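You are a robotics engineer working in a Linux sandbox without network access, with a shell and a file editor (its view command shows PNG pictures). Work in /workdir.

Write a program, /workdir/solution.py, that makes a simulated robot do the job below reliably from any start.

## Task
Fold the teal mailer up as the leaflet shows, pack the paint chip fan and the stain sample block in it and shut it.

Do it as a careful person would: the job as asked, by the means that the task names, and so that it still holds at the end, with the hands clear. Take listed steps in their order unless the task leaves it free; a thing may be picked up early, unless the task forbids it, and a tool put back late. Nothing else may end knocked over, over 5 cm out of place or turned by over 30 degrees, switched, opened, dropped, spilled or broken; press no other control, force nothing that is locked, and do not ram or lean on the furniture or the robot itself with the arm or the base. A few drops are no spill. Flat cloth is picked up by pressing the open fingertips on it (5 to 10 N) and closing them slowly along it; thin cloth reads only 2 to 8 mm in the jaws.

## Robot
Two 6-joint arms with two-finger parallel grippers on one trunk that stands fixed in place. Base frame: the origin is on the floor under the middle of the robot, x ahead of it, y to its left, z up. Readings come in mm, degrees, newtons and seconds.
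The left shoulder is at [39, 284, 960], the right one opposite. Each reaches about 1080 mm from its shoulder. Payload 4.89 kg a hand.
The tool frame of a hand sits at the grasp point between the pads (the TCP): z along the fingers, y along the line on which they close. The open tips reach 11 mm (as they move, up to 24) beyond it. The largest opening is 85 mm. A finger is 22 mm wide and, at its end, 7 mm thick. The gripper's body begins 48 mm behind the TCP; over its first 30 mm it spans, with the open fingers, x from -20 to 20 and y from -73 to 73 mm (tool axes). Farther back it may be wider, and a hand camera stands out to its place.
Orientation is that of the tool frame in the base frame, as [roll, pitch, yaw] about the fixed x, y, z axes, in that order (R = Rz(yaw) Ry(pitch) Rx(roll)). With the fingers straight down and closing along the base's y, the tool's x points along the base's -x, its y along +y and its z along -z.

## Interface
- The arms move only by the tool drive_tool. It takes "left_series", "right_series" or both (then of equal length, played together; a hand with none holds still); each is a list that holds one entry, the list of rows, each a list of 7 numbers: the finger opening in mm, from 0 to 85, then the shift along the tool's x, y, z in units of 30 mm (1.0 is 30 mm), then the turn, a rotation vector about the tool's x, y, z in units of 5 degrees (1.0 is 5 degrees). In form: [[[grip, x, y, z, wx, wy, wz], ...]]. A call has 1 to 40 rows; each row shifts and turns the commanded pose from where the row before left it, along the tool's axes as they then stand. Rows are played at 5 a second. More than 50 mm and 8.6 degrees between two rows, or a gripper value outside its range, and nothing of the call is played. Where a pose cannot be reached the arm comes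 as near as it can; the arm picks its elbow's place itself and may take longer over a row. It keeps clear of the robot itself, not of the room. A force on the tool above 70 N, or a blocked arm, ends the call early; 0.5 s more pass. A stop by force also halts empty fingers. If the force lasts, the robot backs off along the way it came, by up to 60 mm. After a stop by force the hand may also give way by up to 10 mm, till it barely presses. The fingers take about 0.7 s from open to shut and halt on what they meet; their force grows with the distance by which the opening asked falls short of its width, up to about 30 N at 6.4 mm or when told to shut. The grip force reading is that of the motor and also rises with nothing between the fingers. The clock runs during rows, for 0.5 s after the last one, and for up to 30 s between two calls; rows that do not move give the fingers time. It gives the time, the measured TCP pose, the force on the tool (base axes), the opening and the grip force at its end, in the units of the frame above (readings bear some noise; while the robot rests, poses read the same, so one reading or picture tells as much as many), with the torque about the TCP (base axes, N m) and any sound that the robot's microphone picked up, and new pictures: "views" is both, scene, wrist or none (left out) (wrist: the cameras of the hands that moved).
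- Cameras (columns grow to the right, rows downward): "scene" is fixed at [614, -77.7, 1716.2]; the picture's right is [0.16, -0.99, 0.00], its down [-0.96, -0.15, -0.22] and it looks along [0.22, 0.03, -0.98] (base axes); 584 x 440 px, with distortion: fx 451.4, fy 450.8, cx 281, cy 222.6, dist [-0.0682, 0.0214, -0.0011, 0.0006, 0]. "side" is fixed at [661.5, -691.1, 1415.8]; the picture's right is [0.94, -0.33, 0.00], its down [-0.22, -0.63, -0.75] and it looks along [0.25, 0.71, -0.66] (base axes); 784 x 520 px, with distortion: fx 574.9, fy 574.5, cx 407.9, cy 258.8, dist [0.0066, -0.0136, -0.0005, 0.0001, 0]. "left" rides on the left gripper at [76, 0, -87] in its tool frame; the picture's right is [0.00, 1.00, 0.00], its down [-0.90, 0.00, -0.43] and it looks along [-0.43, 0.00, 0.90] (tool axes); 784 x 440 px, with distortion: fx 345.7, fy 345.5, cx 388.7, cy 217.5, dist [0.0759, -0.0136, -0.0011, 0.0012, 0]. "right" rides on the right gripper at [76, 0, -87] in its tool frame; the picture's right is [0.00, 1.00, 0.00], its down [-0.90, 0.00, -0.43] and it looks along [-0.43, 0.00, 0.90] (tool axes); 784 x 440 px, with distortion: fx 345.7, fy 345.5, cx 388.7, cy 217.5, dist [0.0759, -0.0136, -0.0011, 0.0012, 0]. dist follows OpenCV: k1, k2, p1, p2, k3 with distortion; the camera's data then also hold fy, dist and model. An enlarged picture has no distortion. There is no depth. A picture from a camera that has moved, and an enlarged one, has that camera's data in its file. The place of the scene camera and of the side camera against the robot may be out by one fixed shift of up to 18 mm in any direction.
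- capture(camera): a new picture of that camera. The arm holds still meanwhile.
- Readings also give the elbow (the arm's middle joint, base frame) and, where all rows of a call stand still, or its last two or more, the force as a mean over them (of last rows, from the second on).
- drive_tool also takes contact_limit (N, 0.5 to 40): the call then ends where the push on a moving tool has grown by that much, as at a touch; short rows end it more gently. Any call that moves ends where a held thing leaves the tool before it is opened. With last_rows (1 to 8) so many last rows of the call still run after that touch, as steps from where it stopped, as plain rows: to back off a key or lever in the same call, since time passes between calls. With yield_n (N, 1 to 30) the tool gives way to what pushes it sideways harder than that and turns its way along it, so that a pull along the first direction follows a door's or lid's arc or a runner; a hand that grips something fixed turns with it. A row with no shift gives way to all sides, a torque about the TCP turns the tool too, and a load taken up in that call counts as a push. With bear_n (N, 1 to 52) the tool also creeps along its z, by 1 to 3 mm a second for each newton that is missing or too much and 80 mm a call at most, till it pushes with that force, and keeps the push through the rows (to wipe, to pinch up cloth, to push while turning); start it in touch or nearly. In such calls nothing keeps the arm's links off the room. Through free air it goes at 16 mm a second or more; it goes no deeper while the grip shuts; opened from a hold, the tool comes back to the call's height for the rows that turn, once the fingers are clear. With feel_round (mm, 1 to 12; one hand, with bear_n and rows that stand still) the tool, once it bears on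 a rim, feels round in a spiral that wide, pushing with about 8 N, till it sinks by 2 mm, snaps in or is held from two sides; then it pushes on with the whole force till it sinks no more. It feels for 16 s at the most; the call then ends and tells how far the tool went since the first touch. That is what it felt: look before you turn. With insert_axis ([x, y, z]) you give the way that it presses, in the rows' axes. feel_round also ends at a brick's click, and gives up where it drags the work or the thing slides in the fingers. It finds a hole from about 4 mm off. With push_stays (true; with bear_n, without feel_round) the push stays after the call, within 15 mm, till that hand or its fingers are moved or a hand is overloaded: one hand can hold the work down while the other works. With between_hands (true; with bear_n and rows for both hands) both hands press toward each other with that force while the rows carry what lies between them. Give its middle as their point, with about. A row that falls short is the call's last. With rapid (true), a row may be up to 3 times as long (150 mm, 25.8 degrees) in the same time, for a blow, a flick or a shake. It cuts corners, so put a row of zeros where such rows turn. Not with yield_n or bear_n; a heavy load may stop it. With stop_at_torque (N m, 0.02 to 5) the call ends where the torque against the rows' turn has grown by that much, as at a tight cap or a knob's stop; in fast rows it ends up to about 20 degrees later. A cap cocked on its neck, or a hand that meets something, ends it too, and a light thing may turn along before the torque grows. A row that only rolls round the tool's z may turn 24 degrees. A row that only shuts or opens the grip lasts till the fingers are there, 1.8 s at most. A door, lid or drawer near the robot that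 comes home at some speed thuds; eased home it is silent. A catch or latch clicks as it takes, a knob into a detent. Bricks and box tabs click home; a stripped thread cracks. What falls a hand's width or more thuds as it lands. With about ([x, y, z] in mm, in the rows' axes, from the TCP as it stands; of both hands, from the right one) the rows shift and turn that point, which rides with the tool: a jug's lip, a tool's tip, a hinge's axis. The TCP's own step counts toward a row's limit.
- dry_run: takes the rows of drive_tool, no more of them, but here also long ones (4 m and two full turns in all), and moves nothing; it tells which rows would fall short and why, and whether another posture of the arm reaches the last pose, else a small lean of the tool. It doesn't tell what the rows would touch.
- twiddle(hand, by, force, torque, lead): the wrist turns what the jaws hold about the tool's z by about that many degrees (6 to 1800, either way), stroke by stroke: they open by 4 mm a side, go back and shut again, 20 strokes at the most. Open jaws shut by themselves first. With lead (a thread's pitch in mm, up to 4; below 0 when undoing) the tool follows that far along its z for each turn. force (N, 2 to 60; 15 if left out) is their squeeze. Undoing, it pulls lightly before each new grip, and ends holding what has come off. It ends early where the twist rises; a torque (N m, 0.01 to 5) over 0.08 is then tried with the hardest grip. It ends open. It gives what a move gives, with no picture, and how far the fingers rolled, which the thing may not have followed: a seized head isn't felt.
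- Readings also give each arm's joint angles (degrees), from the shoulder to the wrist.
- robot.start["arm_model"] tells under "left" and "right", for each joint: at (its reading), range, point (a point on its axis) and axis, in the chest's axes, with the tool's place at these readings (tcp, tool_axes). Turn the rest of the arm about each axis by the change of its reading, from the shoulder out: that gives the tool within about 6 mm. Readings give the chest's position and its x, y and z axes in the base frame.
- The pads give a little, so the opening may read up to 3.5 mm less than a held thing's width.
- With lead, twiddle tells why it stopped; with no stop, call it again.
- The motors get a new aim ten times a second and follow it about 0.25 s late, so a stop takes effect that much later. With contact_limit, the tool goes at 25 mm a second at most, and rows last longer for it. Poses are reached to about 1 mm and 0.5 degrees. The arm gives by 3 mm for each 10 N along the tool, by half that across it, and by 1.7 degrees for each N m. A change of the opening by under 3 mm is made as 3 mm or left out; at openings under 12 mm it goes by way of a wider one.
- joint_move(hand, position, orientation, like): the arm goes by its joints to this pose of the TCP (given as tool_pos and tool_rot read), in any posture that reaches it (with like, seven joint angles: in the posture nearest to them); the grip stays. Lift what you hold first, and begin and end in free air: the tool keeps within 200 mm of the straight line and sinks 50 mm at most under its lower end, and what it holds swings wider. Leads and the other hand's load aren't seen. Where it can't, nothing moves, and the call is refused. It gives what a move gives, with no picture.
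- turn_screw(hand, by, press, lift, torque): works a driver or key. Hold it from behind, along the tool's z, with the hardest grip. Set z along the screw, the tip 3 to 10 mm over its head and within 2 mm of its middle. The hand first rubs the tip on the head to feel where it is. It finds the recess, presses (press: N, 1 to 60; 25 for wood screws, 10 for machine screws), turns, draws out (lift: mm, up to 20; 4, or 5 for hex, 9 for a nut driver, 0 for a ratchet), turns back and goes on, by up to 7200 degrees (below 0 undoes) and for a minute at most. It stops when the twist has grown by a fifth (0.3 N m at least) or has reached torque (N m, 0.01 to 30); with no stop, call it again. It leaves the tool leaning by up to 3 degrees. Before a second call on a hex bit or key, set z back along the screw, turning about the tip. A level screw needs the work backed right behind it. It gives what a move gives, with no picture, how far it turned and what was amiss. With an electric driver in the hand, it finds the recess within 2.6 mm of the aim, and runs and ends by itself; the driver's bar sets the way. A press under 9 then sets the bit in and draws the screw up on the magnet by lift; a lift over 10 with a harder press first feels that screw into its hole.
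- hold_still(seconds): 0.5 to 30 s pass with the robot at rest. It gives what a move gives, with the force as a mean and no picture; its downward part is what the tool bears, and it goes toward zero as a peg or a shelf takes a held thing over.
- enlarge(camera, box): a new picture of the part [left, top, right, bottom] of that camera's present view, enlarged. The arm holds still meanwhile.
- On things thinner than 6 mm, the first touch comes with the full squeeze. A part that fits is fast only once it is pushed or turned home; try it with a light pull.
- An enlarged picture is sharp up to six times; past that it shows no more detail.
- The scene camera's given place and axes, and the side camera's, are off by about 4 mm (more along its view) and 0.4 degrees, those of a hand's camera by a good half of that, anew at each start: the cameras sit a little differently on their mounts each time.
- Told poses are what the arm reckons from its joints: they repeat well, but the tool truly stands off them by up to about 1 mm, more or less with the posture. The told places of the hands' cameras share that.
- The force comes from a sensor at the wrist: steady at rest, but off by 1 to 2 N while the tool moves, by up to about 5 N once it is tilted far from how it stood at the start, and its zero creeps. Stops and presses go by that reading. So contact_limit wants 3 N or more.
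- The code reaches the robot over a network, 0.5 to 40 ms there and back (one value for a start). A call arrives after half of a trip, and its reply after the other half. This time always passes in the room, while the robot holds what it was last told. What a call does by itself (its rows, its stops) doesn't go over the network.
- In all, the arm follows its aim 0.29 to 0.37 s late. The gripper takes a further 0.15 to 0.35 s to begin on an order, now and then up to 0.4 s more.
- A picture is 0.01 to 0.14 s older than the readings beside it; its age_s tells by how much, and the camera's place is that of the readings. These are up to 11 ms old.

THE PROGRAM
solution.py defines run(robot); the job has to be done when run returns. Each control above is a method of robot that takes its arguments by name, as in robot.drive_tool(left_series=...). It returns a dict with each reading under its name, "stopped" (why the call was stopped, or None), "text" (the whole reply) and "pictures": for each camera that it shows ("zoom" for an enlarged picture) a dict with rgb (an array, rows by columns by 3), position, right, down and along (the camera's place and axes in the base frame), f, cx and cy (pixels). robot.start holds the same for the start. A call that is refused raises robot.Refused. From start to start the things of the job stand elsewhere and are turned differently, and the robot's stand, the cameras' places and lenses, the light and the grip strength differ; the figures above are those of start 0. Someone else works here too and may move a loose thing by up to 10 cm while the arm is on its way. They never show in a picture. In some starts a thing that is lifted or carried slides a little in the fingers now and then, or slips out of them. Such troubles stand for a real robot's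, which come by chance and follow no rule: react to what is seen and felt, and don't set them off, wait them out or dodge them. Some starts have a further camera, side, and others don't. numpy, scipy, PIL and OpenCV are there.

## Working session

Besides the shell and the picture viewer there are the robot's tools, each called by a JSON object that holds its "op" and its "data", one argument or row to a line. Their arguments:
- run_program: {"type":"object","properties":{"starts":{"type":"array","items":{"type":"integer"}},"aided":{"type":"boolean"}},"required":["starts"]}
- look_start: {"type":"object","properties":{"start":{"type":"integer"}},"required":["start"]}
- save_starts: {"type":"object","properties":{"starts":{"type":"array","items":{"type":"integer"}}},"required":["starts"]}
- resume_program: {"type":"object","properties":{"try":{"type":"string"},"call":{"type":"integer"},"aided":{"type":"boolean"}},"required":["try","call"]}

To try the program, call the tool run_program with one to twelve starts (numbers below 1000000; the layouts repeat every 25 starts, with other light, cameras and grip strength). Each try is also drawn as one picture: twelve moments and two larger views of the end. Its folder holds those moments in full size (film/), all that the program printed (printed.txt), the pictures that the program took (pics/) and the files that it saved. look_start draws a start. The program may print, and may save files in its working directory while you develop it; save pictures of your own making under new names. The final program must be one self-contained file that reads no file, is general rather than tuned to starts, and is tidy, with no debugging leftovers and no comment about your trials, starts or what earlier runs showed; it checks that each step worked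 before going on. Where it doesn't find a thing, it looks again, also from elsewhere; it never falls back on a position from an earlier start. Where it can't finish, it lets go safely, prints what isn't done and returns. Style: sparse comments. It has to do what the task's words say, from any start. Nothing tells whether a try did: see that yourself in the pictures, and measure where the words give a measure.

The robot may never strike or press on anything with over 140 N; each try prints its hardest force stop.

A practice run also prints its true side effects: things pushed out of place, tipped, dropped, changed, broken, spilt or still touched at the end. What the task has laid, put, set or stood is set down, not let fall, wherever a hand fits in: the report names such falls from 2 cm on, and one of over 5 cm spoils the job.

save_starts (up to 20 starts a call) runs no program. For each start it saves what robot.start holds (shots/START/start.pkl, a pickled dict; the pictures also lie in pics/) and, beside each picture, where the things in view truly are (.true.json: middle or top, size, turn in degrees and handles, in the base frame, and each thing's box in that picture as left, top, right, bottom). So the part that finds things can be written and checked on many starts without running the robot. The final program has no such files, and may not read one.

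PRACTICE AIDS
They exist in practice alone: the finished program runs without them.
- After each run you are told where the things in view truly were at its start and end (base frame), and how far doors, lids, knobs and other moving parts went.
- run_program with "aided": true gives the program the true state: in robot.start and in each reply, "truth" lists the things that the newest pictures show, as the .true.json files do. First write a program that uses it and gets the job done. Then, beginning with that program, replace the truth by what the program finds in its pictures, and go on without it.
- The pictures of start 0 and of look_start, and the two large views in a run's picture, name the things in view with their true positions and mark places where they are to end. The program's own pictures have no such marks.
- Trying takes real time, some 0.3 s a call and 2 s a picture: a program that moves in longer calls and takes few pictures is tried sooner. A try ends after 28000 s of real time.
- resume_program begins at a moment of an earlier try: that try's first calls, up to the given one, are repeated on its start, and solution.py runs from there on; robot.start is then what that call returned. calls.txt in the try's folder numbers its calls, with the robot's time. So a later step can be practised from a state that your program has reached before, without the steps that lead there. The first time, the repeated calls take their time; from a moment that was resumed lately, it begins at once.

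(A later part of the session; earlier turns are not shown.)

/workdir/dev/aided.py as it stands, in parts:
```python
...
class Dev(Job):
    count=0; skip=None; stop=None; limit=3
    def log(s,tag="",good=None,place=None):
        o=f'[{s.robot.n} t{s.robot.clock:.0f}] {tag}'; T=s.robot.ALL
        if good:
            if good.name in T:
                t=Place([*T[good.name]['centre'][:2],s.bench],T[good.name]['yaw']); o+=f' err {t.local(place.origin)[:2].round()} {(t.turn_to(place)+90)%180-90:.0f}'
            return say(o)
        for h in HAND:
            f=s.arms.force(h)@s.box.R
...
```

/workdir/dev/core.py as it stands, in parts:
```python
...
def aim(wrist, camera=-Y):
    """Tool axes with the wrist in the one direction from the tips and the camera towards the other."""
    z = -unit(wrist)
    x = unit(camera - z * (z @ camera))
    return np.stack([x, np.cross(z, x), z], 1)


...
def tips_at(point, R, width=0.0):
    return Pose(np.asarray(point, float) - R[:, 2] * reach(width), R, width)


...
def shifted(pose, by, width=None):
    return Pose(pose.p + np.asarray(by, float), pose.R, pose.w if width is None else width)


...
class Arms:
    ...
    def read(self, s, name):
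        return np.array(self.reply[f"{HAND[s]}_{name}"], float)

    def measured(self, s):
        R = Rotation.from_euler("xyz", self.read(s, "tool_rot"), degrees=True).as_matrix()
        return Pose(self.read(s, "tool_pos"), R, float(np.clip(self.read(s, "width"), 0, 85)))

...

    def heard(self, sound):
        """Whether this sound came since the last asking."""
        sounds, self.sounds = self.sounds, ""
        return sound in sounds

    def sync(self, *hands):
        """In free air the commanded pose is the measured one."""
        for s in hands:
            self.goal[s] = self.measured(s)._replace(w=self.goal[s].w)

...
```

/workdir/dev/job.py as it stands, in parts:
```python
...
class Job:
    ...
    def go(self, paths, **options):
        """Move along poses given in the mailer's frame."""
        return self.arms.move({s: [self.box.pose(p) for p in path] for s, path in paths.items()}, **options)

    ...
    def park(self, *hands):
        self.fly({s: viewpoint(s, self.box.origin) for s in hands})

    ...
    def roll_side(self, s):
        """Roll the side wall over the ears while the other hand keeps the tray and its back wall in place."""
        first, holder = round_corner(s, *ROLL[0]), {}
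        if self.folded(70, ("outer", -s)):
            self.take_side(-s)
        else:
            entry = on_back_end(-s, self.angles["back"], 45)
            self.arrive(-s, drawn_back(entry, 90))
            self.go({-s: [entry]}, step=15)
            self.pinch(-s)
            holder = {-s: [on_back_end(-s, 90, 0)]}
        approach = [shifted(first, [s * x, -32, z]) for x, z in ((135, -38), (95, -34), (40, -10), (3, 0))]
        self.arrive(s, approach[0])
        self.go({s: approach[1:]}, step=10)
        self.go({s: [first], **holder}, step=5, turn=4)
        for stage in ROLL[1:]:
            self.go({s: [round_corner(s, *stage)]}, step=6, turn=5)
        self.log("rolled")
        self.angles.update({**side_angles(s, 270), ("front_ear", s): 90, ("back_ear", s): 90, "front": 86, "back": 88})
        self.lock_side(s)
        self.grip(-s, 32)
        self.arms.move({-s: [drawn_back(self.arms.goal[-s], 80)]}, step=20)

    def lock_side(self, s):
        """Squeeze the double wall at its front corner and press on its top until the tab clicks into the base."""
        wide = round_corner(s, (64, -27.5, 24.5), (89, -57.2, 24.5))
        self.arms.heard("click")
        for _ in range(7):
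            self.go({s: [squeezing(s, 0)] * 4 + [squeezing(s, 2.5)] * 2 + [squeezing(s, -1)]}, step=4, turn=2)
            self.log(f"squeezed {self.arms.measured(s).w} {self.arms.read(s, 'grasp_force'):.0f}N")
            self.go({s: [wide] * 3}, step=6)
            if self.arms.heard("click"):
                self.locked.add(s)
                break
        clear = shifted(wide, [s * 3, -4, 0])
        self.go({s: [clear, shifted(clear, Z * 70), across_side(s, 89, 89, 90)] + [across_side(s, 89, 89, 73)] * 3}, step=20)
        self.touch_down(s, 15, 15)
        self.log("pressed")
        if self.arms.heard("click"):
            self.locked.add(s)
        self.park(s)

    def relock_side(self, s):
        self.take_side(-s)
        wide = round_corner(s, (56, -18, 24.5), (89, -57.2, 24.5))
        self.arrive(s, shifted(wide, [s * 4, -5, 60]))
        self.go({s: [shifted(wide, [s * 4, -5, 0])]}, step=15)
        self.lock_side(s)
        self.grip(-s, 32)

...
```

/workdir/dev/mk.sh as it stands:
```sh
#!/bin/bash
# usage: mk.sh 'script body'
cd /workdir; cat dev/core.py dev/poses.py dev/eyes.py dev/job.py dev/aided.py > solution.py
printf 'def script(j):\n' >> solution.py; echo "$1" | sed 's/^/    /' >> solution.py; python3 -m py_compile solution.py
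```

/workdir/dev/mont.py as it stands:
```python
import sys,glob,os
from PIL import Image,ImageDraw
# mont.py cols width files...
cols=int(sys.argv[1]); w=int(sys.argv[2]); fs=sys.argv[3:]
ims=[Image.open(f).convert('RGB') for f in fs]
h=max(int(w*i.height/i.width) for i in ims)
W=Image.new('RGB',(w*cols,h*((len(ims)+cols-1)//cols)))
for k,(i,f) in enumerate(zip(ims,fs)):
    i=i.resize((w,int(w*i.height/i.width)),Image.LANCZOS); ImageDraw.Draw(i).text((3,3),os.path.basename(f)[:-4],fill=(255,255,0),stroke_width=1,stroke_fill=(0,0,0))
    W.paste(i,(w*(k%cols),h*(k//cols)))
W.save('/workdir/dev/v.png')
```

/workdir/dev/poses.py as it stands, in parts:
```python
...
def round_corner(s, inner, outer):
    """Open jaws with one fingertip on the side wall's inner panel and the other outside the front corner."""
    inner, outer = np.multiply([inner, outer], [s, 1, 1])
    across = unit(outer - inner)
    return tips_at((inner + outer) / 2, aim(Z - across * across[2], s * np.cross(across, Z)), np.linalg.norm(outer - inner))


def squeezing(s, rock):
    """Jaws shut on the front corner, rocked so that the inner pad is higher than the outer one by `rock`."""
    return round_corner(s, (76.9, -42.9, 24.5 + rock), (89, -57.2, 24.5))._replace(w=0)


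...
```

```bash
cd /workdir; cat > dev/lg.sh <<'EOF'
#!/bin/bash
# short view of a run's log
for r in "$@"; do echo "## $r"; grep -v "^  cal\|left the tool\| went \|floor {" /workdir/runs/$r/log.txt | sed -E 's/ ?[lr][FB]E~[0-9]+\/(89|90)//g; s/ t[0-9]+\]/]/; s/paint chip //; s/stain sample //; s/ the / /g; s/; *\)/)/; s/  heard: /   /' | cut -c1-150; done
EOF
chmod +x dev/lg.sh; dev/lg.sh 039_start14 039_start5
```

```text
## 039_start14
[7] survey bench -0.6 edge 669.7|[-2 -1] -0 
[10] locate fan 0.49 err [-2. -1.] 0
[12] closely fan 0.58 err [ 0. -1.] 0
[21] == move fan aside (off [0 0] 0)|[-2 -1] -0 
[24] locate fan 0.48 err [-1. -2.] 0
[27] locate block 0.73 err [-2. -1.] 0
[38] == slide blank to edge (off [ 3 -1] -0)|[-1  1] -0 
[45] back|r[-3 -1 38]|l[-3  7  8]|[0 0] -0 B=141 L=-45 lBE=-11 rBE=-11
[52] == fold back wall (off [ 0 -2] -0)|[-2  2] -0 B=64 L=-20
[57] front|r[-3 -7  1]|l[-4  0 39]|[-1  2] -0 F=129 B=64 L=-20
[63] == fold front wall (off [-1  1] -0)|[-1  1] -0 F=64 B=64 L=-20
[71] == turn mailer (off [0 6] -0)|[-1 -1] 0 
[77] front ear|l[ 0 -2 37]|[-1 -1] 0 F=64 B=60 L=-20 rFE=124
[81] back ear|r[ 5 -2  1]|l[ 0 -2 39]|[-1 -1] 0 F=63 B=66 L=-20 rFE=62 rBE=129
[84] outer|r[ 5 -1 -1]|l[-1  1 38]|[-2  1] 2 F=57 B=57 L=-20
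[90] == turn right ears in (off [-1  1] 2)|[-1 -1] -0 rFE=62 rBE=65 rO=40
[104] rolled|[-2  2] 1 F=86 rT=99 rI=58
[105] squeezed 17.2 44N|l[-2  3 -4]|[-2  1] 1 F=85 rT=80 rI=100
   click
[108] trouble found nothing under fingers|r[-1 -1 15]|[-2  1] 1 
[115] == roll right wall (off [-1  2] 1)|[-1 -1] -0 
[121] front ear|r[-1 -2 39]|[-1 -1] -0 L=-20 lFE=167
[125] back ear|r[ 0 -2 39]|[-1 -1] -0 lFE=85 lBE=172
[128] outer|r[ 0 -1 39]|[-1  0] -2 
[134] == turn left ears in (off [1 0] -1)|[-1 -1] -0 lFE=85 lO=41
[147] rolled|l[-2 -3  4]|[0 1] -1 lT=99 lI=57
[148] squeezed 17.2 42N|l[-4 -3  5]|[0 1] -1 F=85 lT=76 lI=105
   click
[150] squeezed 17.2 44N|l[-6 -4  4]|[0 1] -1 F=86 lT=82 lI=99
[153] pressed|[-1 -1] -0 
[159] == roll left wall (off [1 0] 0)|[ 0 -2] 0 
[167] == slide tray onto bench (off [1 0] 0)|[-1 -2] -0 
[169] closely fan 0.60 err [-0. -1.] 0
[175] placed|[-1 -1] -0 
[180] == pack fan (off [0 4] -0)|[-1 -1] 0 
[180] in tray fan 0.48 [10.  -2.   2.9] err [9. 1.] 0
[182] closely block 0.70 err [-1. -1.] 1
[188] placed|[0 2] 0 
[193] == pack block (off [0 8] -0)|[-1 -2] -0 
[193] in tray block 0.68 [-2.  -4.  20.8] err [-2.  1.] 0
[199] wing|r[ 2 -6  0]|[-1 -4] 0 L=-6 T=4 rW=172
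[205] == fold right wing (off [ 0 -1] 0)|[ 0 -2] 0 
[211] wing|[ 0 -5] 0 L=-5 lW=172
[217] == fold left wing (off [ 1 -2] 0)|[-1 -1] -0 
[224] tuck|r[-1 -6  4]|l[-1 -1 23]|[-1 -1] -0 B=86 L=-43 T=112
[232] == fold tuck flap (off [0 0] -0)|[-1 -1] -0 T=58
[238] lid|l[ 0 -1 21]|[ 0 -4] -2 L=63 T=57
[244] == lower lid (off [ 1 -3] -2)|[-1 -2] -0 T=57
[249] ridge|r[ 0 -6  3]|l[ 0  0 22]|[-1 -2] -0 L=54 T=114
[250] entered|l[ 0  0 22]|[-1 -2] -0 L=64 T=110
[252] pressed|l[ 0 -1 22]|[-1 -2] -0 
[257] == shut lid (off [1 0] 0)|[-2 -1] -0 
## 039_start5
[7] survey bench -2.1 edge 570.8|[1 1] 0 
[10] locate fan 0.53 err [-3.  2.] 0
[12] closely fan 0.63 err [-2.  2.] 0
[21] == move fan aside (off [0 0] -0)|[1 2] 0 
[24] locate fan 0.48 err [1. 3.] 0
[27] locate block 0.66 err [-2.  0.] 0
[29] closely block 0.70 err [-3.  0.] 0
[38] == move block aside (off [0 0] 0)|[1 1] 0 
[41] locate block 0.69 err [-1.  0.] 0
[53] == slide blank to edge (off [-2 -1] 0)|[ 1 -1] 0 
[60] back|r[-1 -2 13]|l[-1 -2 39]|[ 1 -1] 0 B=142 L=-47 lBE=-14 rBE=-14
[67] == fold back wall (off [ 1 -1] 0)|[2 0] -0 B=64 L=-22
[72] front|r[ 5  1 38]|l[-2 -8 -1]|[1 0] -0 F=132 B=64 L=-22
[78] == fold front wall (off [0 1] -0)|[ 1 -1] -0 F=66 B=64 L=-22
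[86] == turn mailer (off [2 4] 0)|[-1 -1] 0 
[92] front ear|l[-1 -2 40]|[-1 -1] 0 F=68 B=60 L=-21 rFE=127
[96] back ear|l[-1 -2 40]|[-1 -1] 0 F=65 B=67 L=-21 rFE=63 rBE=128
[99] outer|l[-2  0 37]|[-1  1] 2 F=59 B=57 L=-21
[105] == turn right ears in (off [-1  0] 2)|[-1 -1] 0 rFE=63 rBE=64 rO=40
[119] rolled|[-2  1] 1 F=86 rT=98 rI=60
[121] squeezed 18.4 38N|l[-4  3  0]|[-1  0] 0 F=86 rT=80 rI=101
   click
[123] squeezed 18.9 37N|r[-2 -3  5]|[-1  0] -0 rT=79 rI=101
[126] pressed|l[-6  2  0]|[-1  1] 0 
[132] == roll right wall (off [0 1] 0)|[-1 -1] -0 
[138] front ear|r[ 2 -3 38]|[-1 -1] -0 L=-20 lFE=170
[142] back ear|r[ 2 -4 40]|l[-5  1 -1]|[-1 -1] -0 lFE=86 lBE=172
[145] outer|r[ 1 -1 37]|l[-6  2 -1]|[-1  0] -1 
[151] == turn left ears in (off [1 0] -1)|[-1 -1] -0 lFE=86 lO=41
[164] rolled|l[-2 -3  4]|[0 0] -1 lT=99 lI=58
[165] squeezed 18.9 37N|r[2 4 0]|l[-2 -5  3]|[1 0] -1 lT=75 lI=105
   click
[167] squeezed 18.9 38N|r[3 5 1]|[1 0] -1 lT=80 lI=100
[170] pressed|[ 0 -2] -0 
[176] == roll left wall (off [ 1 -1] 0)|[-1 -1] 0 
[184] == slide tray onto bench (off [1 1] 0)|[-2 -1] -0 
[186] closely fan 0.60 err [0. 1.] 0
[192] placed|[-2  0] -0 
[197] == pack fan (off [0 5] 0)|[-2 -1] -0 
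[197] in tray fan 0.47 [ 8.  -3.   2.9] err [-9. -0.] 0
[199] closely block 0.72 err [-1.  0.] 0
[205] placed|[-2  2] 0 
[210] == pack block (off [0 5] 1)|[-1 -2] -0 
[210] in tray block 0.68 [-3.1 -2.9 20.8] err [ 2. -1.] 1
[216] wing|[-2 -5] -0 L=-5 T=4 rW=172
[222] == fold right wing (off [ 0 -3] 0)|[-1 -1] -0 
[228] wing|l[-6 -1 -4]|[-1 -4] 0 L=-5 T=4 lW=172
[234] == fold left wing (off [ 1 -3] 0)|[-2 -2] -0 
[241] tuck|l[ 0 -1 22]|[-2 -1] -0 L=-45 T=113
[249] == fold tuck flap (off [0 0] -0)|[-1 -2] 0 T=58
[255] lid|l[-1 -2 22]|[ 0 -3] -1 L=64 T=58
[261] == lower lid (off [ 0 -1] -1)|[ 0 -2] -0 T=58
[266] ridge|l[ 0  0 22]|[ 0 -2] -0 L=55 T=113
[267] entered|l[ 0  0 22]|[ 0 -1] -0 L=71 T=104
[269] pressed|l[ 0  0 22]|[ 0 -1] -0 
[274] == shut lid (off [0 0] 0)|[-1 -1] -0 
```

```bash
cd /workdir; python3 - <<'EOF'
j=open('dev/job.py').read()
a=j.index('    def lock_side(self, s):'); b=j.index('    def relock_side')
j=j[:a]+'''    def lock_side(self, s):
        """Squeeze the double wall at its front corner and press on its top until the tab clicks into the base."""
        wide = round_corner(s, (64, -27.5, 24.5), (89, -57.2, 24.5))
        self.arms.sounds = ""
        for _ in range(7):
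            self.go({s: [squeezing(s, 0)] * 4}, step=4)
            jammed = self.arms.measured(s).w > 22
            self.log(f"squeezed {self.arms.measured(s).w} {self.arms.read(s, 'grasp_force'):.0f}N")
            self.go({s: [squeezing(s, rock) for rock in ((2.5, 2.5, -1) if jammed else (-1.5,))]}, turn=2)
            self.go({s: [wide] * 3}, step=6)
            if "click" in self.arms.sounds:
                break
        clear, above = shifted(wide, [s * 3, -4, 0]), tips_at([s * 89, 2, 73], aim(Z))
        self.go({s: [clear, shifted(clear, Z * 70), shifted(above, Z * 17)] + [above] * 3}, step=20)
        for _ in range(2):
            self.go({s: [shifted(above, -Z * 20)]}, step=2, contact_limit=18)
            self.log("pressed")
            self.go({s: [above]}, step=5)
        if "click" in self.arms.sounds:
            self.locked.add(s)
        self.park(s)

'''+j[b:]
open('dev/job.py','w').write(j)
c=open('dev/core.py').read()
a=c.index('    def heard(self, sound):'); b=c.index('    def sync(self')
open('dev/core.py','w').write(c[:a]+c[b:])
EOF
grep -n "heard" dev/job.py dev/core.py; dev/mk.sh "j.limit=2; j.do()"
```

```text
dev/core.py:267:            self.sounds += "".join(line for line in self.reply["text"].splitlines() if line.startswith("heard"))
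```

View /workdir/runs/039_start5/film.png

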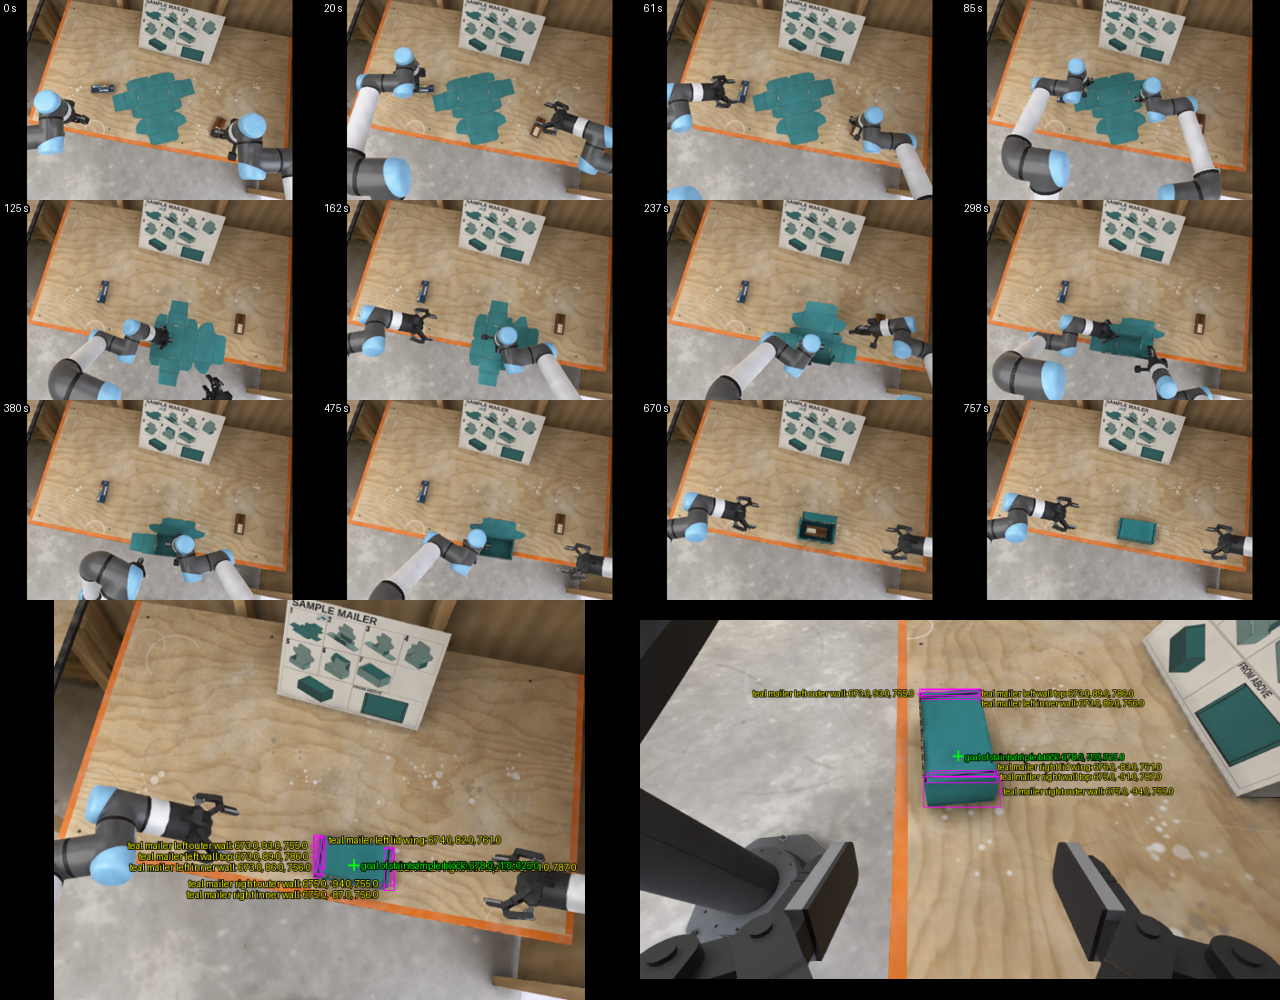

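{"op": "run_program", "data": {
  "starts": [3,7,15,23],
  "aided": true
}}

```text
start 3: the program ran to its end; ended at 706 s after 266 calls; force stops 0; side effects: none; picture: runs/040_start3/film.png
truly, at the start (base frame, mm): teal mailer middle [781.0, -33.0, 723.0], turned -147.0 degrees; paint chip fan middle [835.0, 505.0, 731.0], turned -113.0 degrees; teal mailer inside top [783.0, -36.0, 725.0], turned -147.0 degrees; stain sample block middle [703.0, -248.0, 731.0], turned -84.0 degrees; teal mailer right inner wall middle [618.0, -137.0, 723.0], turned to -0.0 degrees (shut 90.0, open 0.0); teal mailer right wall top middle [646.0, -119.0, 723.0], turned to -0.0 degrees (shut 90.0, open 0.0); teal mailer right outer wall middle [676.0, -100.0, 723.0], turned to -0.0 degrees (shut 90.0, open 0.0); teal mailer right back ear middle [730.0, -162.0, 723.0], turned to 0.0 degrees (shut 90.0, open 0.0); teal mailer right front ear middle [642.0, -24.0, 723.0], turned to -0.0 degrees (shut 90.0, open 0.0); teal mailer left front ear middle [832.0, 97.0, 723.0], turned to -0.0 degrees (shut 90.0, open 0.0); teal mailer front wall middle [737.0, 37.0, 723.0], turned to 0.0 degrees (shut 90.0, open 0.0); teal mailer right lid wing middle [781.0, -228.0, 723.0], turned to 0.0 degrees (shut 90.0, open 0.0); teal mailer left outer wall middle [886.0, 35.0, 723.0], turned to -0.0 degrees (shut 90.0, open 0.0); teal mailer left wall top middle [916.0, 53.0, 723.0], turned to -0.0 degrees (shut 90.0, open 0.0); teal mailer left inner wall middle [944.0, 72.0, 723.0], turned to -0.0 degrees (shut 90.0, open 0.0); teal mailer back wall middle [826.0, -103.0, 723.0], turned to -0.0 degrees (shut 90.0, open 0.0)
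truly, at the end (base frame, mm): teal mailer middle [700.0, -2.0, 723.0], turned -90.0 degrees; paint chip fan middle [697.0, -1.0, 734.0], turned -91.0 degrees; teal mailer inside top [704.0, -2.0, 725.0], turned -90.0 degrees; stain sample block middle [697.0, -2.0, 751.0], turned -91.0 degrees; teal mailer left wall top middle [701.0, 88.0, 786.0], turned to 93.5 degrees (shut 90.0, open 0.0); teal mailer right wall top middle [699.0, -92.0, 786.0], turned to 92.9 degrees (shut 90.0, open 0.0); teal mailer left outer wall middle [701.0, 92.0, 755.0], turned to 89.6 degrees (shut 90.0, open 0.0); teal mailer left front ear middle [672.0, 88.0, 754.0], turned to 89.4 degrees (shut 90.0, open 0.0); teal mailer left lid wing middle [702.0, 80.0, 761.0], turned to 89.0 degrees (shut 90.0, open 0.0); teal mailer left inner wall middle [701.0, 84.0, 755.0], turned to 85.9 degrees (shut 90.0, open 0.0); teal mailer right outer wall middle [699.0, -95.0, 755.0], turned to 89.6 degrees (shut 90.0, open 0.0); teal mailer left back ear middle [729.0, 88.0, 753.0], turned to 89.5 degrees (shut 90.0, open 0.0); teal mailer right front ear middle [670.0, -92.0, 754.0], turned to 89.4 degrees (shut 90.0, open 0.0); teal mailer right lid wing middle [701.0, -84.0, 761.0], turned to 89.0 degrees (shut 90.0, open 0.0); teal mailer right inner wall middle [699.0, -88.0, 756.0], turned to 86.4 degrees (shut 90.0, open 0.0); teal mailer right back ear middle [728.0, -92.0, 753.0], turned to 89.5 degrees (shut 90.0, open 0.0)
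truly, parts that move: teal mailer right inner wall turns from 90 (shut) to 0 (open) degrees: -0 at the start, -0.4 to 109 on the way, 86.4 at the end; teal mailer right wall top turns from 90 (shut) to 0 (open) degrees: -0 at the start, -0.5 to 98.7 on the way, 92.9 at the end; teal mailer right outer wall turns from 90 (shut) to 0 (open) degrees: -0 at the start, -1.2 to 90.4 on the way, 89.6 at the end; teal mailer right back ear turns from 90 (shut) to 0 (open) degrees: 0 at the start, -6.2 to 127.4 on the way, 89.5 at the end; teal mailer right front ear turns from 90 (shut) to 0 (open) degrees: -0 at the start, -0 to 128.8 on the way, 89.4 at the end; teal mailer left front ear turns from 90 (shut) to 0 (open) degrees: -0 at the start, -0 to 167.5 on the way, 89.4 at the end; teal mailer front wall turns from 90 (shut) to 0 (open) degrees: 0 at the start, 0 to 129.7 on the way, 89.2 at the end; teal mailer right lid wing turns from 90 (shut) to 0 (open) degrees: 0 at the start, 0 to 172 on the way, 89 at the end
DONE

start 7: the program ran to its end; ended at 505 s after 203 calls; force stops 0; side effects: none; picture: runs/040_start7/film.png
truly, at the start (base frame, mm): teal mailer middle [772.0, 188.0, 723.0], turned 152.0 degrees; paint chip fan middle [692.0, 413.0, 731.0], turned -173.0 degrees; teal mailer inside top [770.0, 185.0, 725.0], turned 152.0 degrees; stain sample block middle [766.0, -373.0, 731.0], turned 153.0 degrees; teal mailer right inner wall middle [601.0, 279.0, 723.0], turned to -0.0 degrees (shut 90.0, open 0.0); teal mailer right wall top middle [631.0, 263.0, 723.0], turned to -0.0 degrees (shut 90.0, open 0.0); teal mailer right outer wall middle [661.0, 247.0, 723.0], turned to -0.0 degrees (shut 90.0, open 0.0);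 teal mailer right back ear middle [634.0, 169.0, 723.0], turned to 0.0 degrees (shut 90.0, open 0.0); teal mailer right front ear middle [711.0, 313.0, 723.0], turned to -0.0 degrees (shut 90.0, open 0.0); teal mailer right lid wing middle [602.0, 92.0, 723.0], turned to 0.0 degrees (shut 90.0, open 0.0); teal mailer back wall middle [733.0, 115.0, 723.0], turned to -0.0 degrees (shut 90.0, open 0.0); teal mailer tuck flap middle [659.0, -26.0, 723.0], turned to -0.0 degrees (shut 90.0, open 0.0); teal mailer front wall middle [811.0, 262.0, 723.0], turned to 0.0 degrees (shut 90.0, open 0.0); teal mailer lid middle [695.0, 43.0, 723.0], turned to -0.0 degrees (shut 90.0, open 0.0); teal mailer left lid wing middle [788.0, -6.0, 723.0], turned to 0.0 degrees (shut 90.0, open 0.0); teal mailer left back ear middle [833.0, 64.0, 723.0], turned to 0.0 degrees (shut 90.0, open 0.0)
truly, at the end (base frame, mm): teal mailer middle [673.0, 0.0, 723.0], turned -90.0 degrees; paint chip fan middle [671.0, 0.0, 734.0], turned -91.0 degrees; teal mailer inside top [677.0, 0.0, 725.0], turned -90.0 degrees; stain sample block middle [851.0, -339.0, 731.0], turned 150.0 degrees; teal mailer right lid wing middle [740.0, -105.0, 834.0], turned to 8.3 degrees (shut 90.0, open 0.0); teal mailer left lid wing middle [742.0, 105.0, 833.0], turned to 0.1 degrees (shut 90.0, open 0.0); teal mailer tuck flap middle [769.0, 0.0, 907.0], turned to 0.5 degrees (shut 90.0, open 0.0); teal mailer left wall top middle [673.0, 90.0, 786.0], turned to 93.5 degrees (shut 90.0, open 0.0); teal mailer right wall top middle [674.0, -90.0, 786.0], turned to 93.2 degrees (shut 90.0, open 0.0); teal mailer lid middle [743.0, 0.0, 833.0], turned to -19.4 degrees (shut 90.0, open 0.0); teal mailer left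 outer wall middle [673.0, 93.0, 755.0], turned to 89.6 degrees (shut 90.0, open 0.0); teal mailer left front ear middle [644.0, 90.0, 754.0], turned to 89.4 degrees (shut 90.0, open 0.0); teal mailer right outer wall middle [674.0, -94.0, 755.0], turned to 89.6 degrees (shut 90.0, open 0.0); teal mailer right front ear middle [644.0, -90.0, 754.0], turned to 89.4 degrees (shut 90.0, open 0.0); teal mailer left inner wall middle [673.0, 86.0, 755.0], turned to 85.8 degrees (shut 90.0, open 0.0); teal mailer right inner wall middle [674.0, -87.0, 755.0], turned to 86.1 degrees (shut 90.0, open 0.0)
truly, parts that move: teal mailer right inner wall turns from 90 (shut) to 0 (open) degrees: -0 at the start, -1.3 to 101.8 on the way, 86.1 at the end; teal mailer right wall top turns from 90 (shut) to 0 (open) degrees: -0 at the start, -1.1 to 98 on the way, 93.2 at the end; teal mailer right outer wall turns from 90 (shut) to 0 (open) degrees: -0 at the start, -1.2 to 90.4 on the way, 89.6 at the end; teal mailer right back ear turns from 90 (shut) to 0 (open) degrees: 0 at the start, -10.3 to 128.4 on the way, 89.4 at the end; teal mailer right front ear turns from 90 (shut) to 0 (open) degrees: -0 at the start, -0 to 125 on the way, 89.4 at the end; teal mailer right lid wing turns from 90 (shut) to 0 (open) degrees: 0 at the start, 0 to 29.8 on the way, 8.3 at the end; teal mailer back wall turns from 90 (shut) to 0 (open) degrees: -0 at the start, -0 to 140.5 on the way, 89.5 at the end; teal mailer tuck flap turns from 90 (shut) to 0 (open) degrees: -0 at the start, -0 to 0.5 on the way, 0.5 at the end
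TROUBLE pack the stain sample block stopped in row 5 (right hand): the held thing left the tool; the commanded pose is now the measured one

start 15: the program ran to its end; ended at 54 s after 29 calls; force stops 0; side effects: none; picture: runs/040_start15/film.png
truly, at the start (base frame, mm): teal mailer middle [798.0, 17.0, 723.0], turned 22.0 degrees; paint chip fan middle [690.0, 387.0, 731.0], turned 155.0 degrees; teal mailer inside top [797.0, 20.0, 725.0], turned 22.0 degrees; stain sample block middle [839.0, -242.0, 731.0], turned 131.0 degrees; teal mailer tuck flap middle [707.0, 241.0, 723.0], turned to -0.0 degrees (shut 90.0, open 0.0); teal mailer left lid wing middle [639.0, 129.0, 723.0], turned to 0.0 degrees (shut 90.0, open 0.0); teal mailer lid middle [736.0, 169.0, 723.0], turned to -0.0 degrees (shut 90.0, open 0.0); teal mailer left back ear middle [663.0, 50.0, 723.0], turned to 0.0 degrees (shut 90.0, open 0.0); teal mailer back wall middle [767.0, 94.0, 723.0], turned to -0.0 degrees (shut 90.0, open 0.0); teal mailer right lid wing middle [834.0, 208.0, 723.0], turned to 0.0 degrees (shut 90.0, open 0.0); teal mailer left outer wall middle [682.0, -30.0, 723.0], turned to -0.0 degrees (shut 90.0, open 0.0); teal mailer left wall top middle [650.0, -43.0, 723.0], turned to -0.0 degrees (shut 90.0, open 0.0); teal mailer left inner wall middle [618.0, -56.0, 723.0], turned to -0.0 degrees (shut 90.0, open 0.0); teal mailer right back ear middle [872.0, 135.0, 723.0], turned to 0.0 degrees (shut 90.0, open 0.0)
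truly, at the end (base frame, mm): teal mailer middle [657.0, -1.0, 724.0], turned 1.0 degrees; paint chip fan middle [690.0, 387.0, 731.0], turned 155.0 degrees; teal mailer inside top [657.0, 3.0, 725.0], turned 1.0 degrees; stain sample block middle [839.0, -242.0, 731.0], turned 131.0 degrees; teal mailer tuck flap middle [651.0, 241.0, 724.0], turned to 0.0 degrees (shut 90.0, open 0.0); teal mailer left lid wing middle [548.0, 161.0, 724.0], turned to 0.0 degrees (shut 90.0, open 0.0); teal mailer lid middle [653.0, 164.0, 724.0], turned to -0.0 degrees (shut 90.0, open 0.0); teal mailer right lid wing middle [758.0, 166.0, 724.0], turned to 0.0 degrees (shut 90.0, open 0.0); teal mailer left front ear middle [546.0, -85.0, 724.0], turned to 0.0 degrees (shut 90.0, open 0.0); teal mailer front wall middle [659.0, -83.0, 724.0], turned to -0.0 degrees (shut 90.0, open 0.0); teal mailer back wall middle [655.0, 83.0, 724.0], turned to 0.0 degrees (shut 90.0, open 0.0); teal mailer left back ear middle [543.0, 78.0, 724.0], turned to 0.0 degrees (shut 90.0, open 0.0); teal mailer right back ear middle [768.0, 83.0, 724.0], turned to -0.0 degrees (shut 90.0, open 0.0); teal mailer right front ear middle [771.0, -80.0, 724.0], turned to 0.0 degrees (shut 90.0, open 0.0); teal mailer left outer wall middle [532.0, -4.0, 723.0], turned to -0.3 degrees (shut 90.0, open 0.0); teal mailer left wall top middle [497.0, -4.0, 723.0], turned to 0.0 degrees (shut 90.0, open 0.0)
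truly, parts that move: teal mailer tuck flap turns from 90 (shut) to 0 (open) degrees: -0 at the start, -0 to -0 on the way, 0 at the end; teal mailer left lid wing turns from 90 (shut) to 0 (open) degrees: 0 at the start, 0 to 0 on the way, 0 at the end; teal mailer lid turns from 90 (shut) to 0 (open) degrees: -0 at the start, -0 to -0 on the way, -0 at the end; teal mailer left back ear turns from 90 (shut) to 0 (open) degrees: 0 at the start, 0 to 0 on the way, 0 at the end; teal mailer back wall turns from 90 (shut) to 0 (open) degrees: -0 at the start, -0 to -0 on the way, 0 at the end; teal mailer right lid wing turns from 90 (shut) to 0 (open) degrees: 0 at the start, 0 to 0 on the way, 0 at the end; teal mailer left outer wall turns from 90 (shut) to 0 (open) degrees: -0 at the start, -0.3 to -0 on the way, -0.3 at the end; teal mailer left wall top turns from 90 (shut) to 0 (open) degrees: -0 at the start, -0 to -0 on the way, 0 at the end
TROUBLE slide the blank to the edge stopped in row 10 (left hand): the arm was blocked (arm near the other arm); the commanded pose is now the measured one

start 23: the program ran to its end; ended at 405 s after 176 calls; force stops 0; side effects: none; picture: runs/040_start23/film.png
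truly, at the start (base frame, mm): teal mailer middle [791.0, -69.0, 723.0], turned -9.0 degrees; paint chip fan middle [885.0, 329.0, 731.0], turned -126.0 degrees; teal mailer inside top [792.0, -65.0, 725.0], turned -9.0 degrees; stain sample block middle [832.0, -322.0, 731.0], turned -10.0 degrees; teal mailer left front ear middle [667.0, -131.0, 723.0], turned to -0.0 degrees (shut 90.0, open 0.0); teal mailer front wall middle [778.0, -151.0, 723.0], turned to 0.0 degrees (shut 90.0, open 0.0); teal mailer left inner wall middle [600.0, -38.0, 723.0], turned to -0.0 degrees (shut 90.0, open 0.0); teal mailer left wall top middle [633.0, -43.0, 723.0], turned to -0.0 degrees (shut 90.0, open 0.0); teal mailer left outer wall middle [668.0, -49.0, 723.0], turned to -0.0 degrees (shut 90.0, open 0.0); teal mailer right front ear middle [889.0, -168.0, 723.0], turned to -0.0 degrees (shut 90.0, open 0.0)
truly, at the end (base frame, mm): teal mailer middle [634.0, 2.0, 723.0], turned -81.0 degrees; paint chip fan middle [885.0, 329.0, 731.0], turned -126.0 degrees; teal mailer inside top [638.0, 2.0, 725.0], turned -81.0 degrees; stain sample block middle [832.0, -322.0, 731.0], turned -10.0 degrees; teal mailer left lid wing middle [729.0, 122.0, 818.0], turned to 8.4 degrees (shut 90.0, open 0.0); teal mailer right inner wall middle [655.0, -141.0, 770.0], turned to 69.6 degrees (shut 90.0, open 0.0); teal mailer left inner wall middle [605.0, 193.0, 724.0], turned to -0.0 degrees (shut 90.0, open 0.0); teal mailer right wall top middle [657.0, -153.0, 740.0], turned to 36.3 degrees (shut 90.0, open 0.0); teal mailer right front ear middle [603.0, -104.0, 759.0], turned to 63.2 degrees (shut 90.0, open 0.0); teal mailer left wall top middle [610.0, 160.0, 724.0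], turned to -0.0 degrees (shut 90.0, open 0.0); teal mailer left back ear middle [681.0, 123.0, 750.0], turned to 0.2 degrees (shut 90.0, open 0.0); teal mailer right lid wing middle [763.0, -85.0, 815.0], turned to 0.0 degrees (shut 90.0, open 0.0); teal mailer left front ear middle [553.0, 104.0, 751.0], turned to -0.0 degrees (shut 90.0, open 0.0); teal mailer right outer wall middle [652.0, -121.0, 731.0], turned to 13.1 degrees (shut 90.0, open 0.0); teal mailer right back ear middle [695.0, -90.0, 759.0], turned to 62.6 degrees (shut 90.0, open 0.0); teal mailer left outer wall middle [615.0, 125.0, 724.0], turned to 0.1 degrees (shut 90.0, open 0.0)
truly, parts that move: teal mailer left front ear turns from 90 (shut) to 0 (open) degrees: -0 at the start, -0 to -0 on the way, -0 at the end; teal mailer front wall turns from 90 (shut) to 0 (open) degrees: 0 at the start, 0 to 128.5 on the way, 64.1 at the end; teal mailer left inner wall turns from 90 (shut) to 0 (open) degrees: -0 at the start, -0 to -0 on the way, -0 at the end; teal mailer left wall top turns from 90 (shut) to 0 (open) degrees: -0 at the start, -0 to -0 on the way, -0 at the end; teal mailer left outer wall turns from 90 (shut) to 0 (open) degrees: -0 at the start, -0.5 to 0.5 on the way, 0.1 at the end; teal mailer right front ear turns from 90 (shut) to 0 (open) degrees: -0 at the start, -0 to 125.3 on the way, 63.2 at the end; teal mailer tuck flap turns from 90 (shut) to 0 (open) degrees: -0 at the start, -0 to 0.3 on the way, 0.3 at the end; teal mailer left lid wing turns from 90 (shut) to 0 (open) degrees: 0 at the start, 0 to 29.5 on the way, 8.4 at the end
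TROUBLE roll the right wall it did not stay as it should
```

```bash
cd /workdir; dev/lg.sh 040_start3 | grep "squeez\|click\|pressed\|rolled\|trouble\|misfit"; dev/lg.sh 040_start7 | grep "##\|squeez\|click\|pressed\|rolled\|misfit"; grep -A40 "slide the tray" runs/040_start7/log.txt | cut -c1-150; cat runs/040_start15/log.txt | cut -c1-200; dev/lg.sh 040_start23
```

```text
[105] rolled|[-1  1] 0 F=86 rT=98 rI=59
[106] squeezed 17.2 34N|[-1  0] 0 F=86 rT=71 rI=109
   click
[109] squeezed 17.2 37N|[-1  0] 0 F=86 rT=80 rI=100
[113] pressed|[-1  1] 0 
[115] pressed|[-1  1] 0 
[154] rolled|[0 0] -1 lT=99 lI=57
[155] squeezed 18.0 18N|[0 0] -1 lT=72 lI=108
   click
[159] pressed|[-1 -1] 0 
[161] pressed|[ 0 -1] 0 
[261] pressed|l[ 1 -2 23]|[ 0 -1] -0 
## 040_start7
[91] rolled|[-2  1] 1 F=86 rT=98 rI=59
[93] squeezed 18.3 38N|[-1  1] -0 F=86 rT=78 rI=102
   click
[97] pressed|[-1  1] 0 
[99] pressed|[-1  1] 0 
[141] rolled|[0 1] -1 lT=99 lI=57
[142] squeezed 17.1 37N|[0 1] -1 F=86 lT=74 lI=106
   click
[146] pressed|[0 1] -1 
[148] pressed|[0 1] -1 
[163 t422] == slide the tray onto the bench (off [ 0 -1] -0; lBE~82/89)|[ 0 -1] 0 
[165 t427] closely paint chip fan 0.57 err [-0.  0.] -1
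  (169) paint chip fan went 420 to z76
  (170) paint chip fan went 43 to z33
  (171) paint chip fan went 16 to z17
[171 t445] placed|[0 0] 0 
  (172) paint chip fan went 14 to z3
[176 t452] == pack the paint chip fan (off [1 4] 0; lFE~81/89 lBE~81/89)|[-1 -2] -0 
[176 t452] in tray paint chip fan 0.48 [ 9.  -3.   2.9] err [10.  1.] 0
[178 t457] closely stain sample block 0.66 err [ 1. -1.] -1
  (179) stain sample block went 90 to z0
[180 t461] trouble the fingers landed on something beside the stain sample block|[-1 -2] -0 
[186 t472] == pack the stain sample block (off [0 0] -0; lFE~81/89 lBE~81/89)|[-1 -2] -0 
[186 t472] in tray stain sample block 0.04 [-31.1 -24.9  20.9] err [ 345. -239.] 19
[189 t477] locate stain sample block 0.66 err [ 4. -1.] 0
[191 t483] closely stain sample block 0.61 err [ 1. -1.] 0
  [195] stopped in row 5 (right hand): the held thing left the tool; the comma
[195 t490] trouble stopped in row 5 (right hand): the held thing left the tool; the commanded pose is now the measured one|[-1 -2] -0 
[200 t499] == pack the stain sample block (off [0 0] -0; lFE~80/89 lBE~81/89)|[ 0 -2] -0 
[200 t499] in tray stain sample block 0.04 [-12.1 -38.   20.9] err [ 361. -197.] 72
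[203 t505] locate stain sample block 0.65 err [4. 0.] -1
TROUBLE pack the stain sample block stopped in row 5 (right hand): the held thing left the tool; the commanded pose is now the measured one
  cal z -2.7 err [ 0.6 -1.7] {'left': array([-1.1, -0.4,  7.4, -0.1,  0.1, -0.2]), 'right': array([ 0.9, -2.6,  2.9,  0.1,  0.1, -0.4])}
[7 t10] survey bench -2.7 edge 569.5|[-1  2] -0 
[10 t13] locate paint chip fan 0.61 err [-2.  5.] 0
[13 t16] locate stain sample block 0.61 err [-3.  1.] 1
  [14] stopped in row 10 (left hand): the arm was blocked (arm near the other
[14 t19] trouble stopped in row 10 (left hand): the arm was blocked (arm near the other arm); the commanded pose is now the measured one|[-1  2] -0 
[18 t27] == slide the blank to the edge (off [0 0] 0; )|[-1  2] -0 
  cal z -0.7 err [-0.2 -1.3] {'left': array([-0.2, -1. ,  5.7, -0.1,  0.1, -0.4]), 'right': array([-0. , -3.2,  0.6,  0.1,  0.1, -0.2])}
[23 t38] floor {1: np.float64(2.300000000000068), -1: np.float64(3.7000000000000455)}|[-1  2] -0 
[29 t54] == slide the blank to the edge (off [38 -1] 2; )|[-1  0] -1 
TROUBLE slide the blank to the edge stopped in row 10 (left hand): the arm was blocked (arm near the other arm); the commanded pose is now the measured one
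## 040_start23
[7] survey bench -2.5 edge 621.8|[-3  0] 0 
[10] locate fan 0.58 err [1. 3.] 0
[13] locate block 0.60 err [-1.  1.] 0
[24] == slide blank to edge (off [ 39 -16] -4)|[0 1] 0 
[34] == slide blank to edge (off [ 2 -1] 0)|[-2  2] -0 
[41] back|r[-4  0 37]|l[-2  7  6]|[-1  0] 1 B=138 L=-43 lBE=-6 rBE=-6
[48] == fold back wall (off [-1 -2] -0)|[-2  2] 0 B=63 L=-19
[53] front|r[-3 -5  0]|l[-4  0 39]|[-2  2] 0 F=128 B=63 L=-19
[59] == fold front wall (off [0 1] 0)|[-2  2] -0 F=64 B=62 L=-19
[67] == turn mailer (off [-1  5] 0)|[-1 -1] -0 
[73] front ear|l[ 1 -3 38]|[-1 -1] -0 F=65 B=58 L=-18 rFE=125
[77] back ear|l[ 0 -2 40]|[-1 -1] -0 F=63 B=66 L=-18 rFE=63 rBE=127
[80] outer|r[ 2 -4 -2]|l[ 1  1 38]|[-2  1] 2 F=57 B=56 L=-18
[86] == turn right ears in (off [-1  0] 2)|[-2 -2] -0 rFE=63 rBE=64 rO=40
[99] rolled|r[10 -2 12]|l[-8  4  1]|[-7 -3] -2 F=78 rT=68 rI=97
[100] squeezed 29.6 33N|r[0 0 9]|[-6 -5] -4 F=79 lBE=4 rT=65 rI=114
[103] squeezed 28.4 35N|[-5 -5] -4 F=82 lBE=4 rT=65 rI=115
[106] squeezed 28.4 36N|[-4 -6] -4 F=83 lBE=4 rT=65 rI=115
[109] squeezed 27.2 36N|[-4 -5] -3 F=84 rT=65 rI=115
[112] squeezed 18.4 38N|[-2 -1] -0 F=85 rT=64 rI=116
[115] squeezed 17.2 34N|[-2  0] 0 F=85 rT=64 rI=116
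[118] squeezed 17.6 38N|[-2  0] 0 F=86 rT=64 rI=116
[122] pressed|[-2 -1] -0 L=-18 rFE=68 rBE=86 rO=51 rT=34 rI=82
[124] pressed|[-2 -1] -0 L=-18 rFE=67 rBE=86 rO=50 rT=34 rI=82
[131] misfit 0.307|[-1 -6] 3 rFE=66 rBE=66 rO=49 rT=36 rI=70
[131] == roll right wall (off [ 0 -4] 4; rT~2/36 rI~2/70)|[-1 -2] -0 rFE=66 rBE=66 rO=49 rT=36 rI=70
[144] rolled|[-1  0] 0 F=87 rFE=63 rBE=66 rO=9 rT=36 rI=70
[145] squeezed 14.4 38N|[-1  0] 1 rFE=70 rBE=64 rO=8 rT=36 rI=70
[148] squeezed 14.0 38N|[-1  0] 1 rFE=68 rBE=64 rO=8 rT=36 rI=70
[151] squeezed 14.4 38N|[-1  0] 1 rFE=69 rBE=64 rO=7 rT=36 rI=70
[154] squeezed 14.0 38N|[-1  0] 0 rFE=69 rBE=64 rO=8 rT=36 rI=70
[157] squeezed 14.4 38N|[-1  0] 1 rFE=69 rBE=64 rO=7 rT=36 rI=70
[160] squeezed 14.4 37N|[-1  0] 1 rFE=69 rBE=64 rO=8 rT=36 rI=70
[163] squeezed 14.4 38N|[-1  0] 1 rFE=70 rBE=64 rO=7 rT=36 rI=70
[167] pressed|[-1 -1] -0 L=-18 rFE=63 rBE=63 rO=8 rT=36 rI=70
[169] pressed|[-1 -1] -0 L=-18 rFE=63 rBE=63 rO=8 rT=36 rI=70
[176] misfit 0.348|[-1 -5] 3 rFE=63 rBE=63 rO=13 rT=36 rI=70
[176] == roll right wall (off [ 1 -4] 3; rO~33/13 rT~-2/36 rI~-0/70)|[-2 -1] -0 rFE=63 rBE=63 rO=13 rT=36 rI=70
TROUBLE roll right wall it did not stay as it should
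```

```bash
cd /workdir
python3 - <<'EOF'
j=open('dev/job.py').read()
j=j.replace('''        self.go({s: [first], **holder}, step=5, turn=4)
''','''        self.log("approached") if self.verbose else None
        self.go({s: [first], **holder}, step=5, turn=4)
        self.log("first") if self.verbose else None
''').replace('''round_corner(s, *stage)]}, step=6, turn=5)
''','''round_corner(s, *stage)]}, step=6, turn=5)
            self.log(f"stage w{self.arms.measured(s).w:.0f}/{self.arms.goal[s].w:.0f} {self.arms.measured(-s).w:.1f} {self.arms.read(-s, 'grasp_force'):.0f}N") if self.verbose else None
''')
open('dev/job.py','w').write(j)
a=open('dev/aided.py').read().replace("count=0; skip=None","verbose=False; count=0; skip=None"); open('dev/aided.py','w').write(a)
EOF
dev/mk.sh "resume(j,'040_start23',86,'roll the right'); j.limit=1; j.verbose=True
def stop(s): raise Trouble('x')
j.lock_side=stop; j.let_go=lambda:None; j.look=lambda:stop(0); j.do()"; ls runs/040_start15/film; python3 dev/mont.py 3 500 runs/040_start15/film/*scene* 2>&1 | tail -1
```

```text
00_0s.png
01_0s.png
02_5s.png
03_11s.png
04_16s.png
05_25s.png
06_25s.png
07_35s.png
08_40s.png
09_45s.png
10_54s.png
11_54s.png
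FileNotFoundError: [Errno 2] No such file or directory: 'runs/040_start15/film/*scene*'
```

{"op": "resume_program", "data": {
  "try": "040_start23",
  "call": 86,
  "aided": true
}}

```text
start 23: the program ran to its end; ended at 260 s after 15 calls; force stops 0; side effects: wj mailer back is still touched; wj mailer left back ear is still touched; wj mailer right inner is still touched; picture: runs/041_start23/film.png
truly, at the start (base frame, mm): teal mailer middle [791.0, -69.0, 723.0], turned -9.0 degrees; paint chip fan middle [885.0, 329.0, 731.0], turned -126.0 degrees; teal mailer inside top [792.0, -65.0, 725.0], turned -9.0 degrees; stain sample block middle [832.0, -322.0, 731.0], turned -10.0 degrees; teal mailer left front ear middle [667.0, -131.0, 723.0], turned to -0.0 degrees (shut 90.0, open 0.0); teal mailer front wall middle [778.0, -151.0, 723.0], turned to 0.0 degrees (shut 90.0, open 0.0); teal mailer left inner wall middle [600.0, -38.0, 723.0], turned to -0.0 degrees (shut 90.0, open 0.0); teal mailer left wall top middle [633.0, -43.0, 723.0], turned to -0.0 degrees (shut 90.0, open 0.0); teal mailer left outer wall middle [668.0, -49.0, 723.0], turned to -0.0 degrees (shut 90.0, open 0.0); teal mailer right front ear middle [889.0, -168.0, 723.0], turned to -0.0 degrees (shut 90.0, open 0.0)
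truly, at the end (base frame, mm): teal mailer middle [643.0, 7.0, 724.0], turned -88.0 degrees; paint chip fan middle [885.0, 329.0, 731.0], turned -126.0 degrees; teal mailer inside top [647.0, 7.0, 725.0], turned -88.0 degrees; stain sample block middle [832.0, -322.0, 731.0], turned -10.0 degrees; teal mailer left back ear middle [690.0, 121.0, 754.0], turned to 0.0 degrees (shut 90.0, open 0.0); teal mailer right front ear middle [614.0, -84.0, 755.0], turned to 89.3 degrees (shut 90.0, open 0.0); teal mailer right inner wall middle [645.0, -69.0, 757.0], turned to 62.9 degrees (shut 90.0, open 0.0); teal mailer right wall top middle [645.0, -84.0, 786.0], turned to 96.1 degrees (shut 90.0, open 0.0); teal mailer right outer wall middle [646.0, -87.0, 755.0], turned to 89.0 degrees (shut 90.0, open 0.0); teal mailer left outer wall middle [639.0, 132.0, 724.0], turned to 0.4 degrees (shut 90.0, open 0.0); teal mailer right back ear middle [674.0, -83.0, 754.0], turned to 89.4 degrees (shut 90.0, open 0.0); teal mailer left lid wing middle [703.0, 113.0, 835.0], turned to 8.4 degrees (shut 90.0, open 0.0); teal mailer front wall middle [588.0, 5.0, 755.0], turned to 85.1 degrees (shut 90.0, open 0.0); teal mailer left wall top middle [637.0, 166.0, 724.0], turned to -0.0 degrees (shut 90.0, open 0.0); teal mailer back wall middle [694.0, 8.0, 755.0], turned to 89.9 degrees (shut 90.0, open 0.0); teal mailer left front ear middle [585.0, 117.0, 753.0], turned to 0.0 degrees (shut 90.0, open 0.0)
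truly, parts that move: teal mailer left front ear turns from 90 (shut) to 0 (open) degrees: -0 at the start, -0 to -0 on the way, 0 at the end; teal mailer front wall turns from 90 (shut) to 0 (open) degrees: 0 at the start, 0 to 128.5 on the way, 85.1 at the end; teal mailer left inner wall turns from 90 (shut) to 0 (open) degrees: -0 at the start, -0 to -0 on the way, -0 at the end; teal mailer left wall top turns from 90 (shut) to 0 (open) degrees: -0 at the start, -0 to -0 on the way, -0 at the end; teal mailer left outer wall turns from 90 (shut) to 0 (open) degrees: -0 at the start, -0.5 to 0.5 on the way, 0.4 at the end; teal mailer right front ear turns from 90 (shut) to 0 (open) degrees: -0 at the start, -0 to 125.3 on the way, 89.3 at the end; teal mailer tuck flap turns from 90 (shut) to 0 (open) degrees: -0 at the start, -0 to 0.3 on the way, 0.3 at the end; teal mailer left lid wing turns from 90 (shut) to 0 (open) degrees: 0 at the start, 0 to 29.5 on the way, 8.4 at the end
TROUBLE roll the right wall x
```

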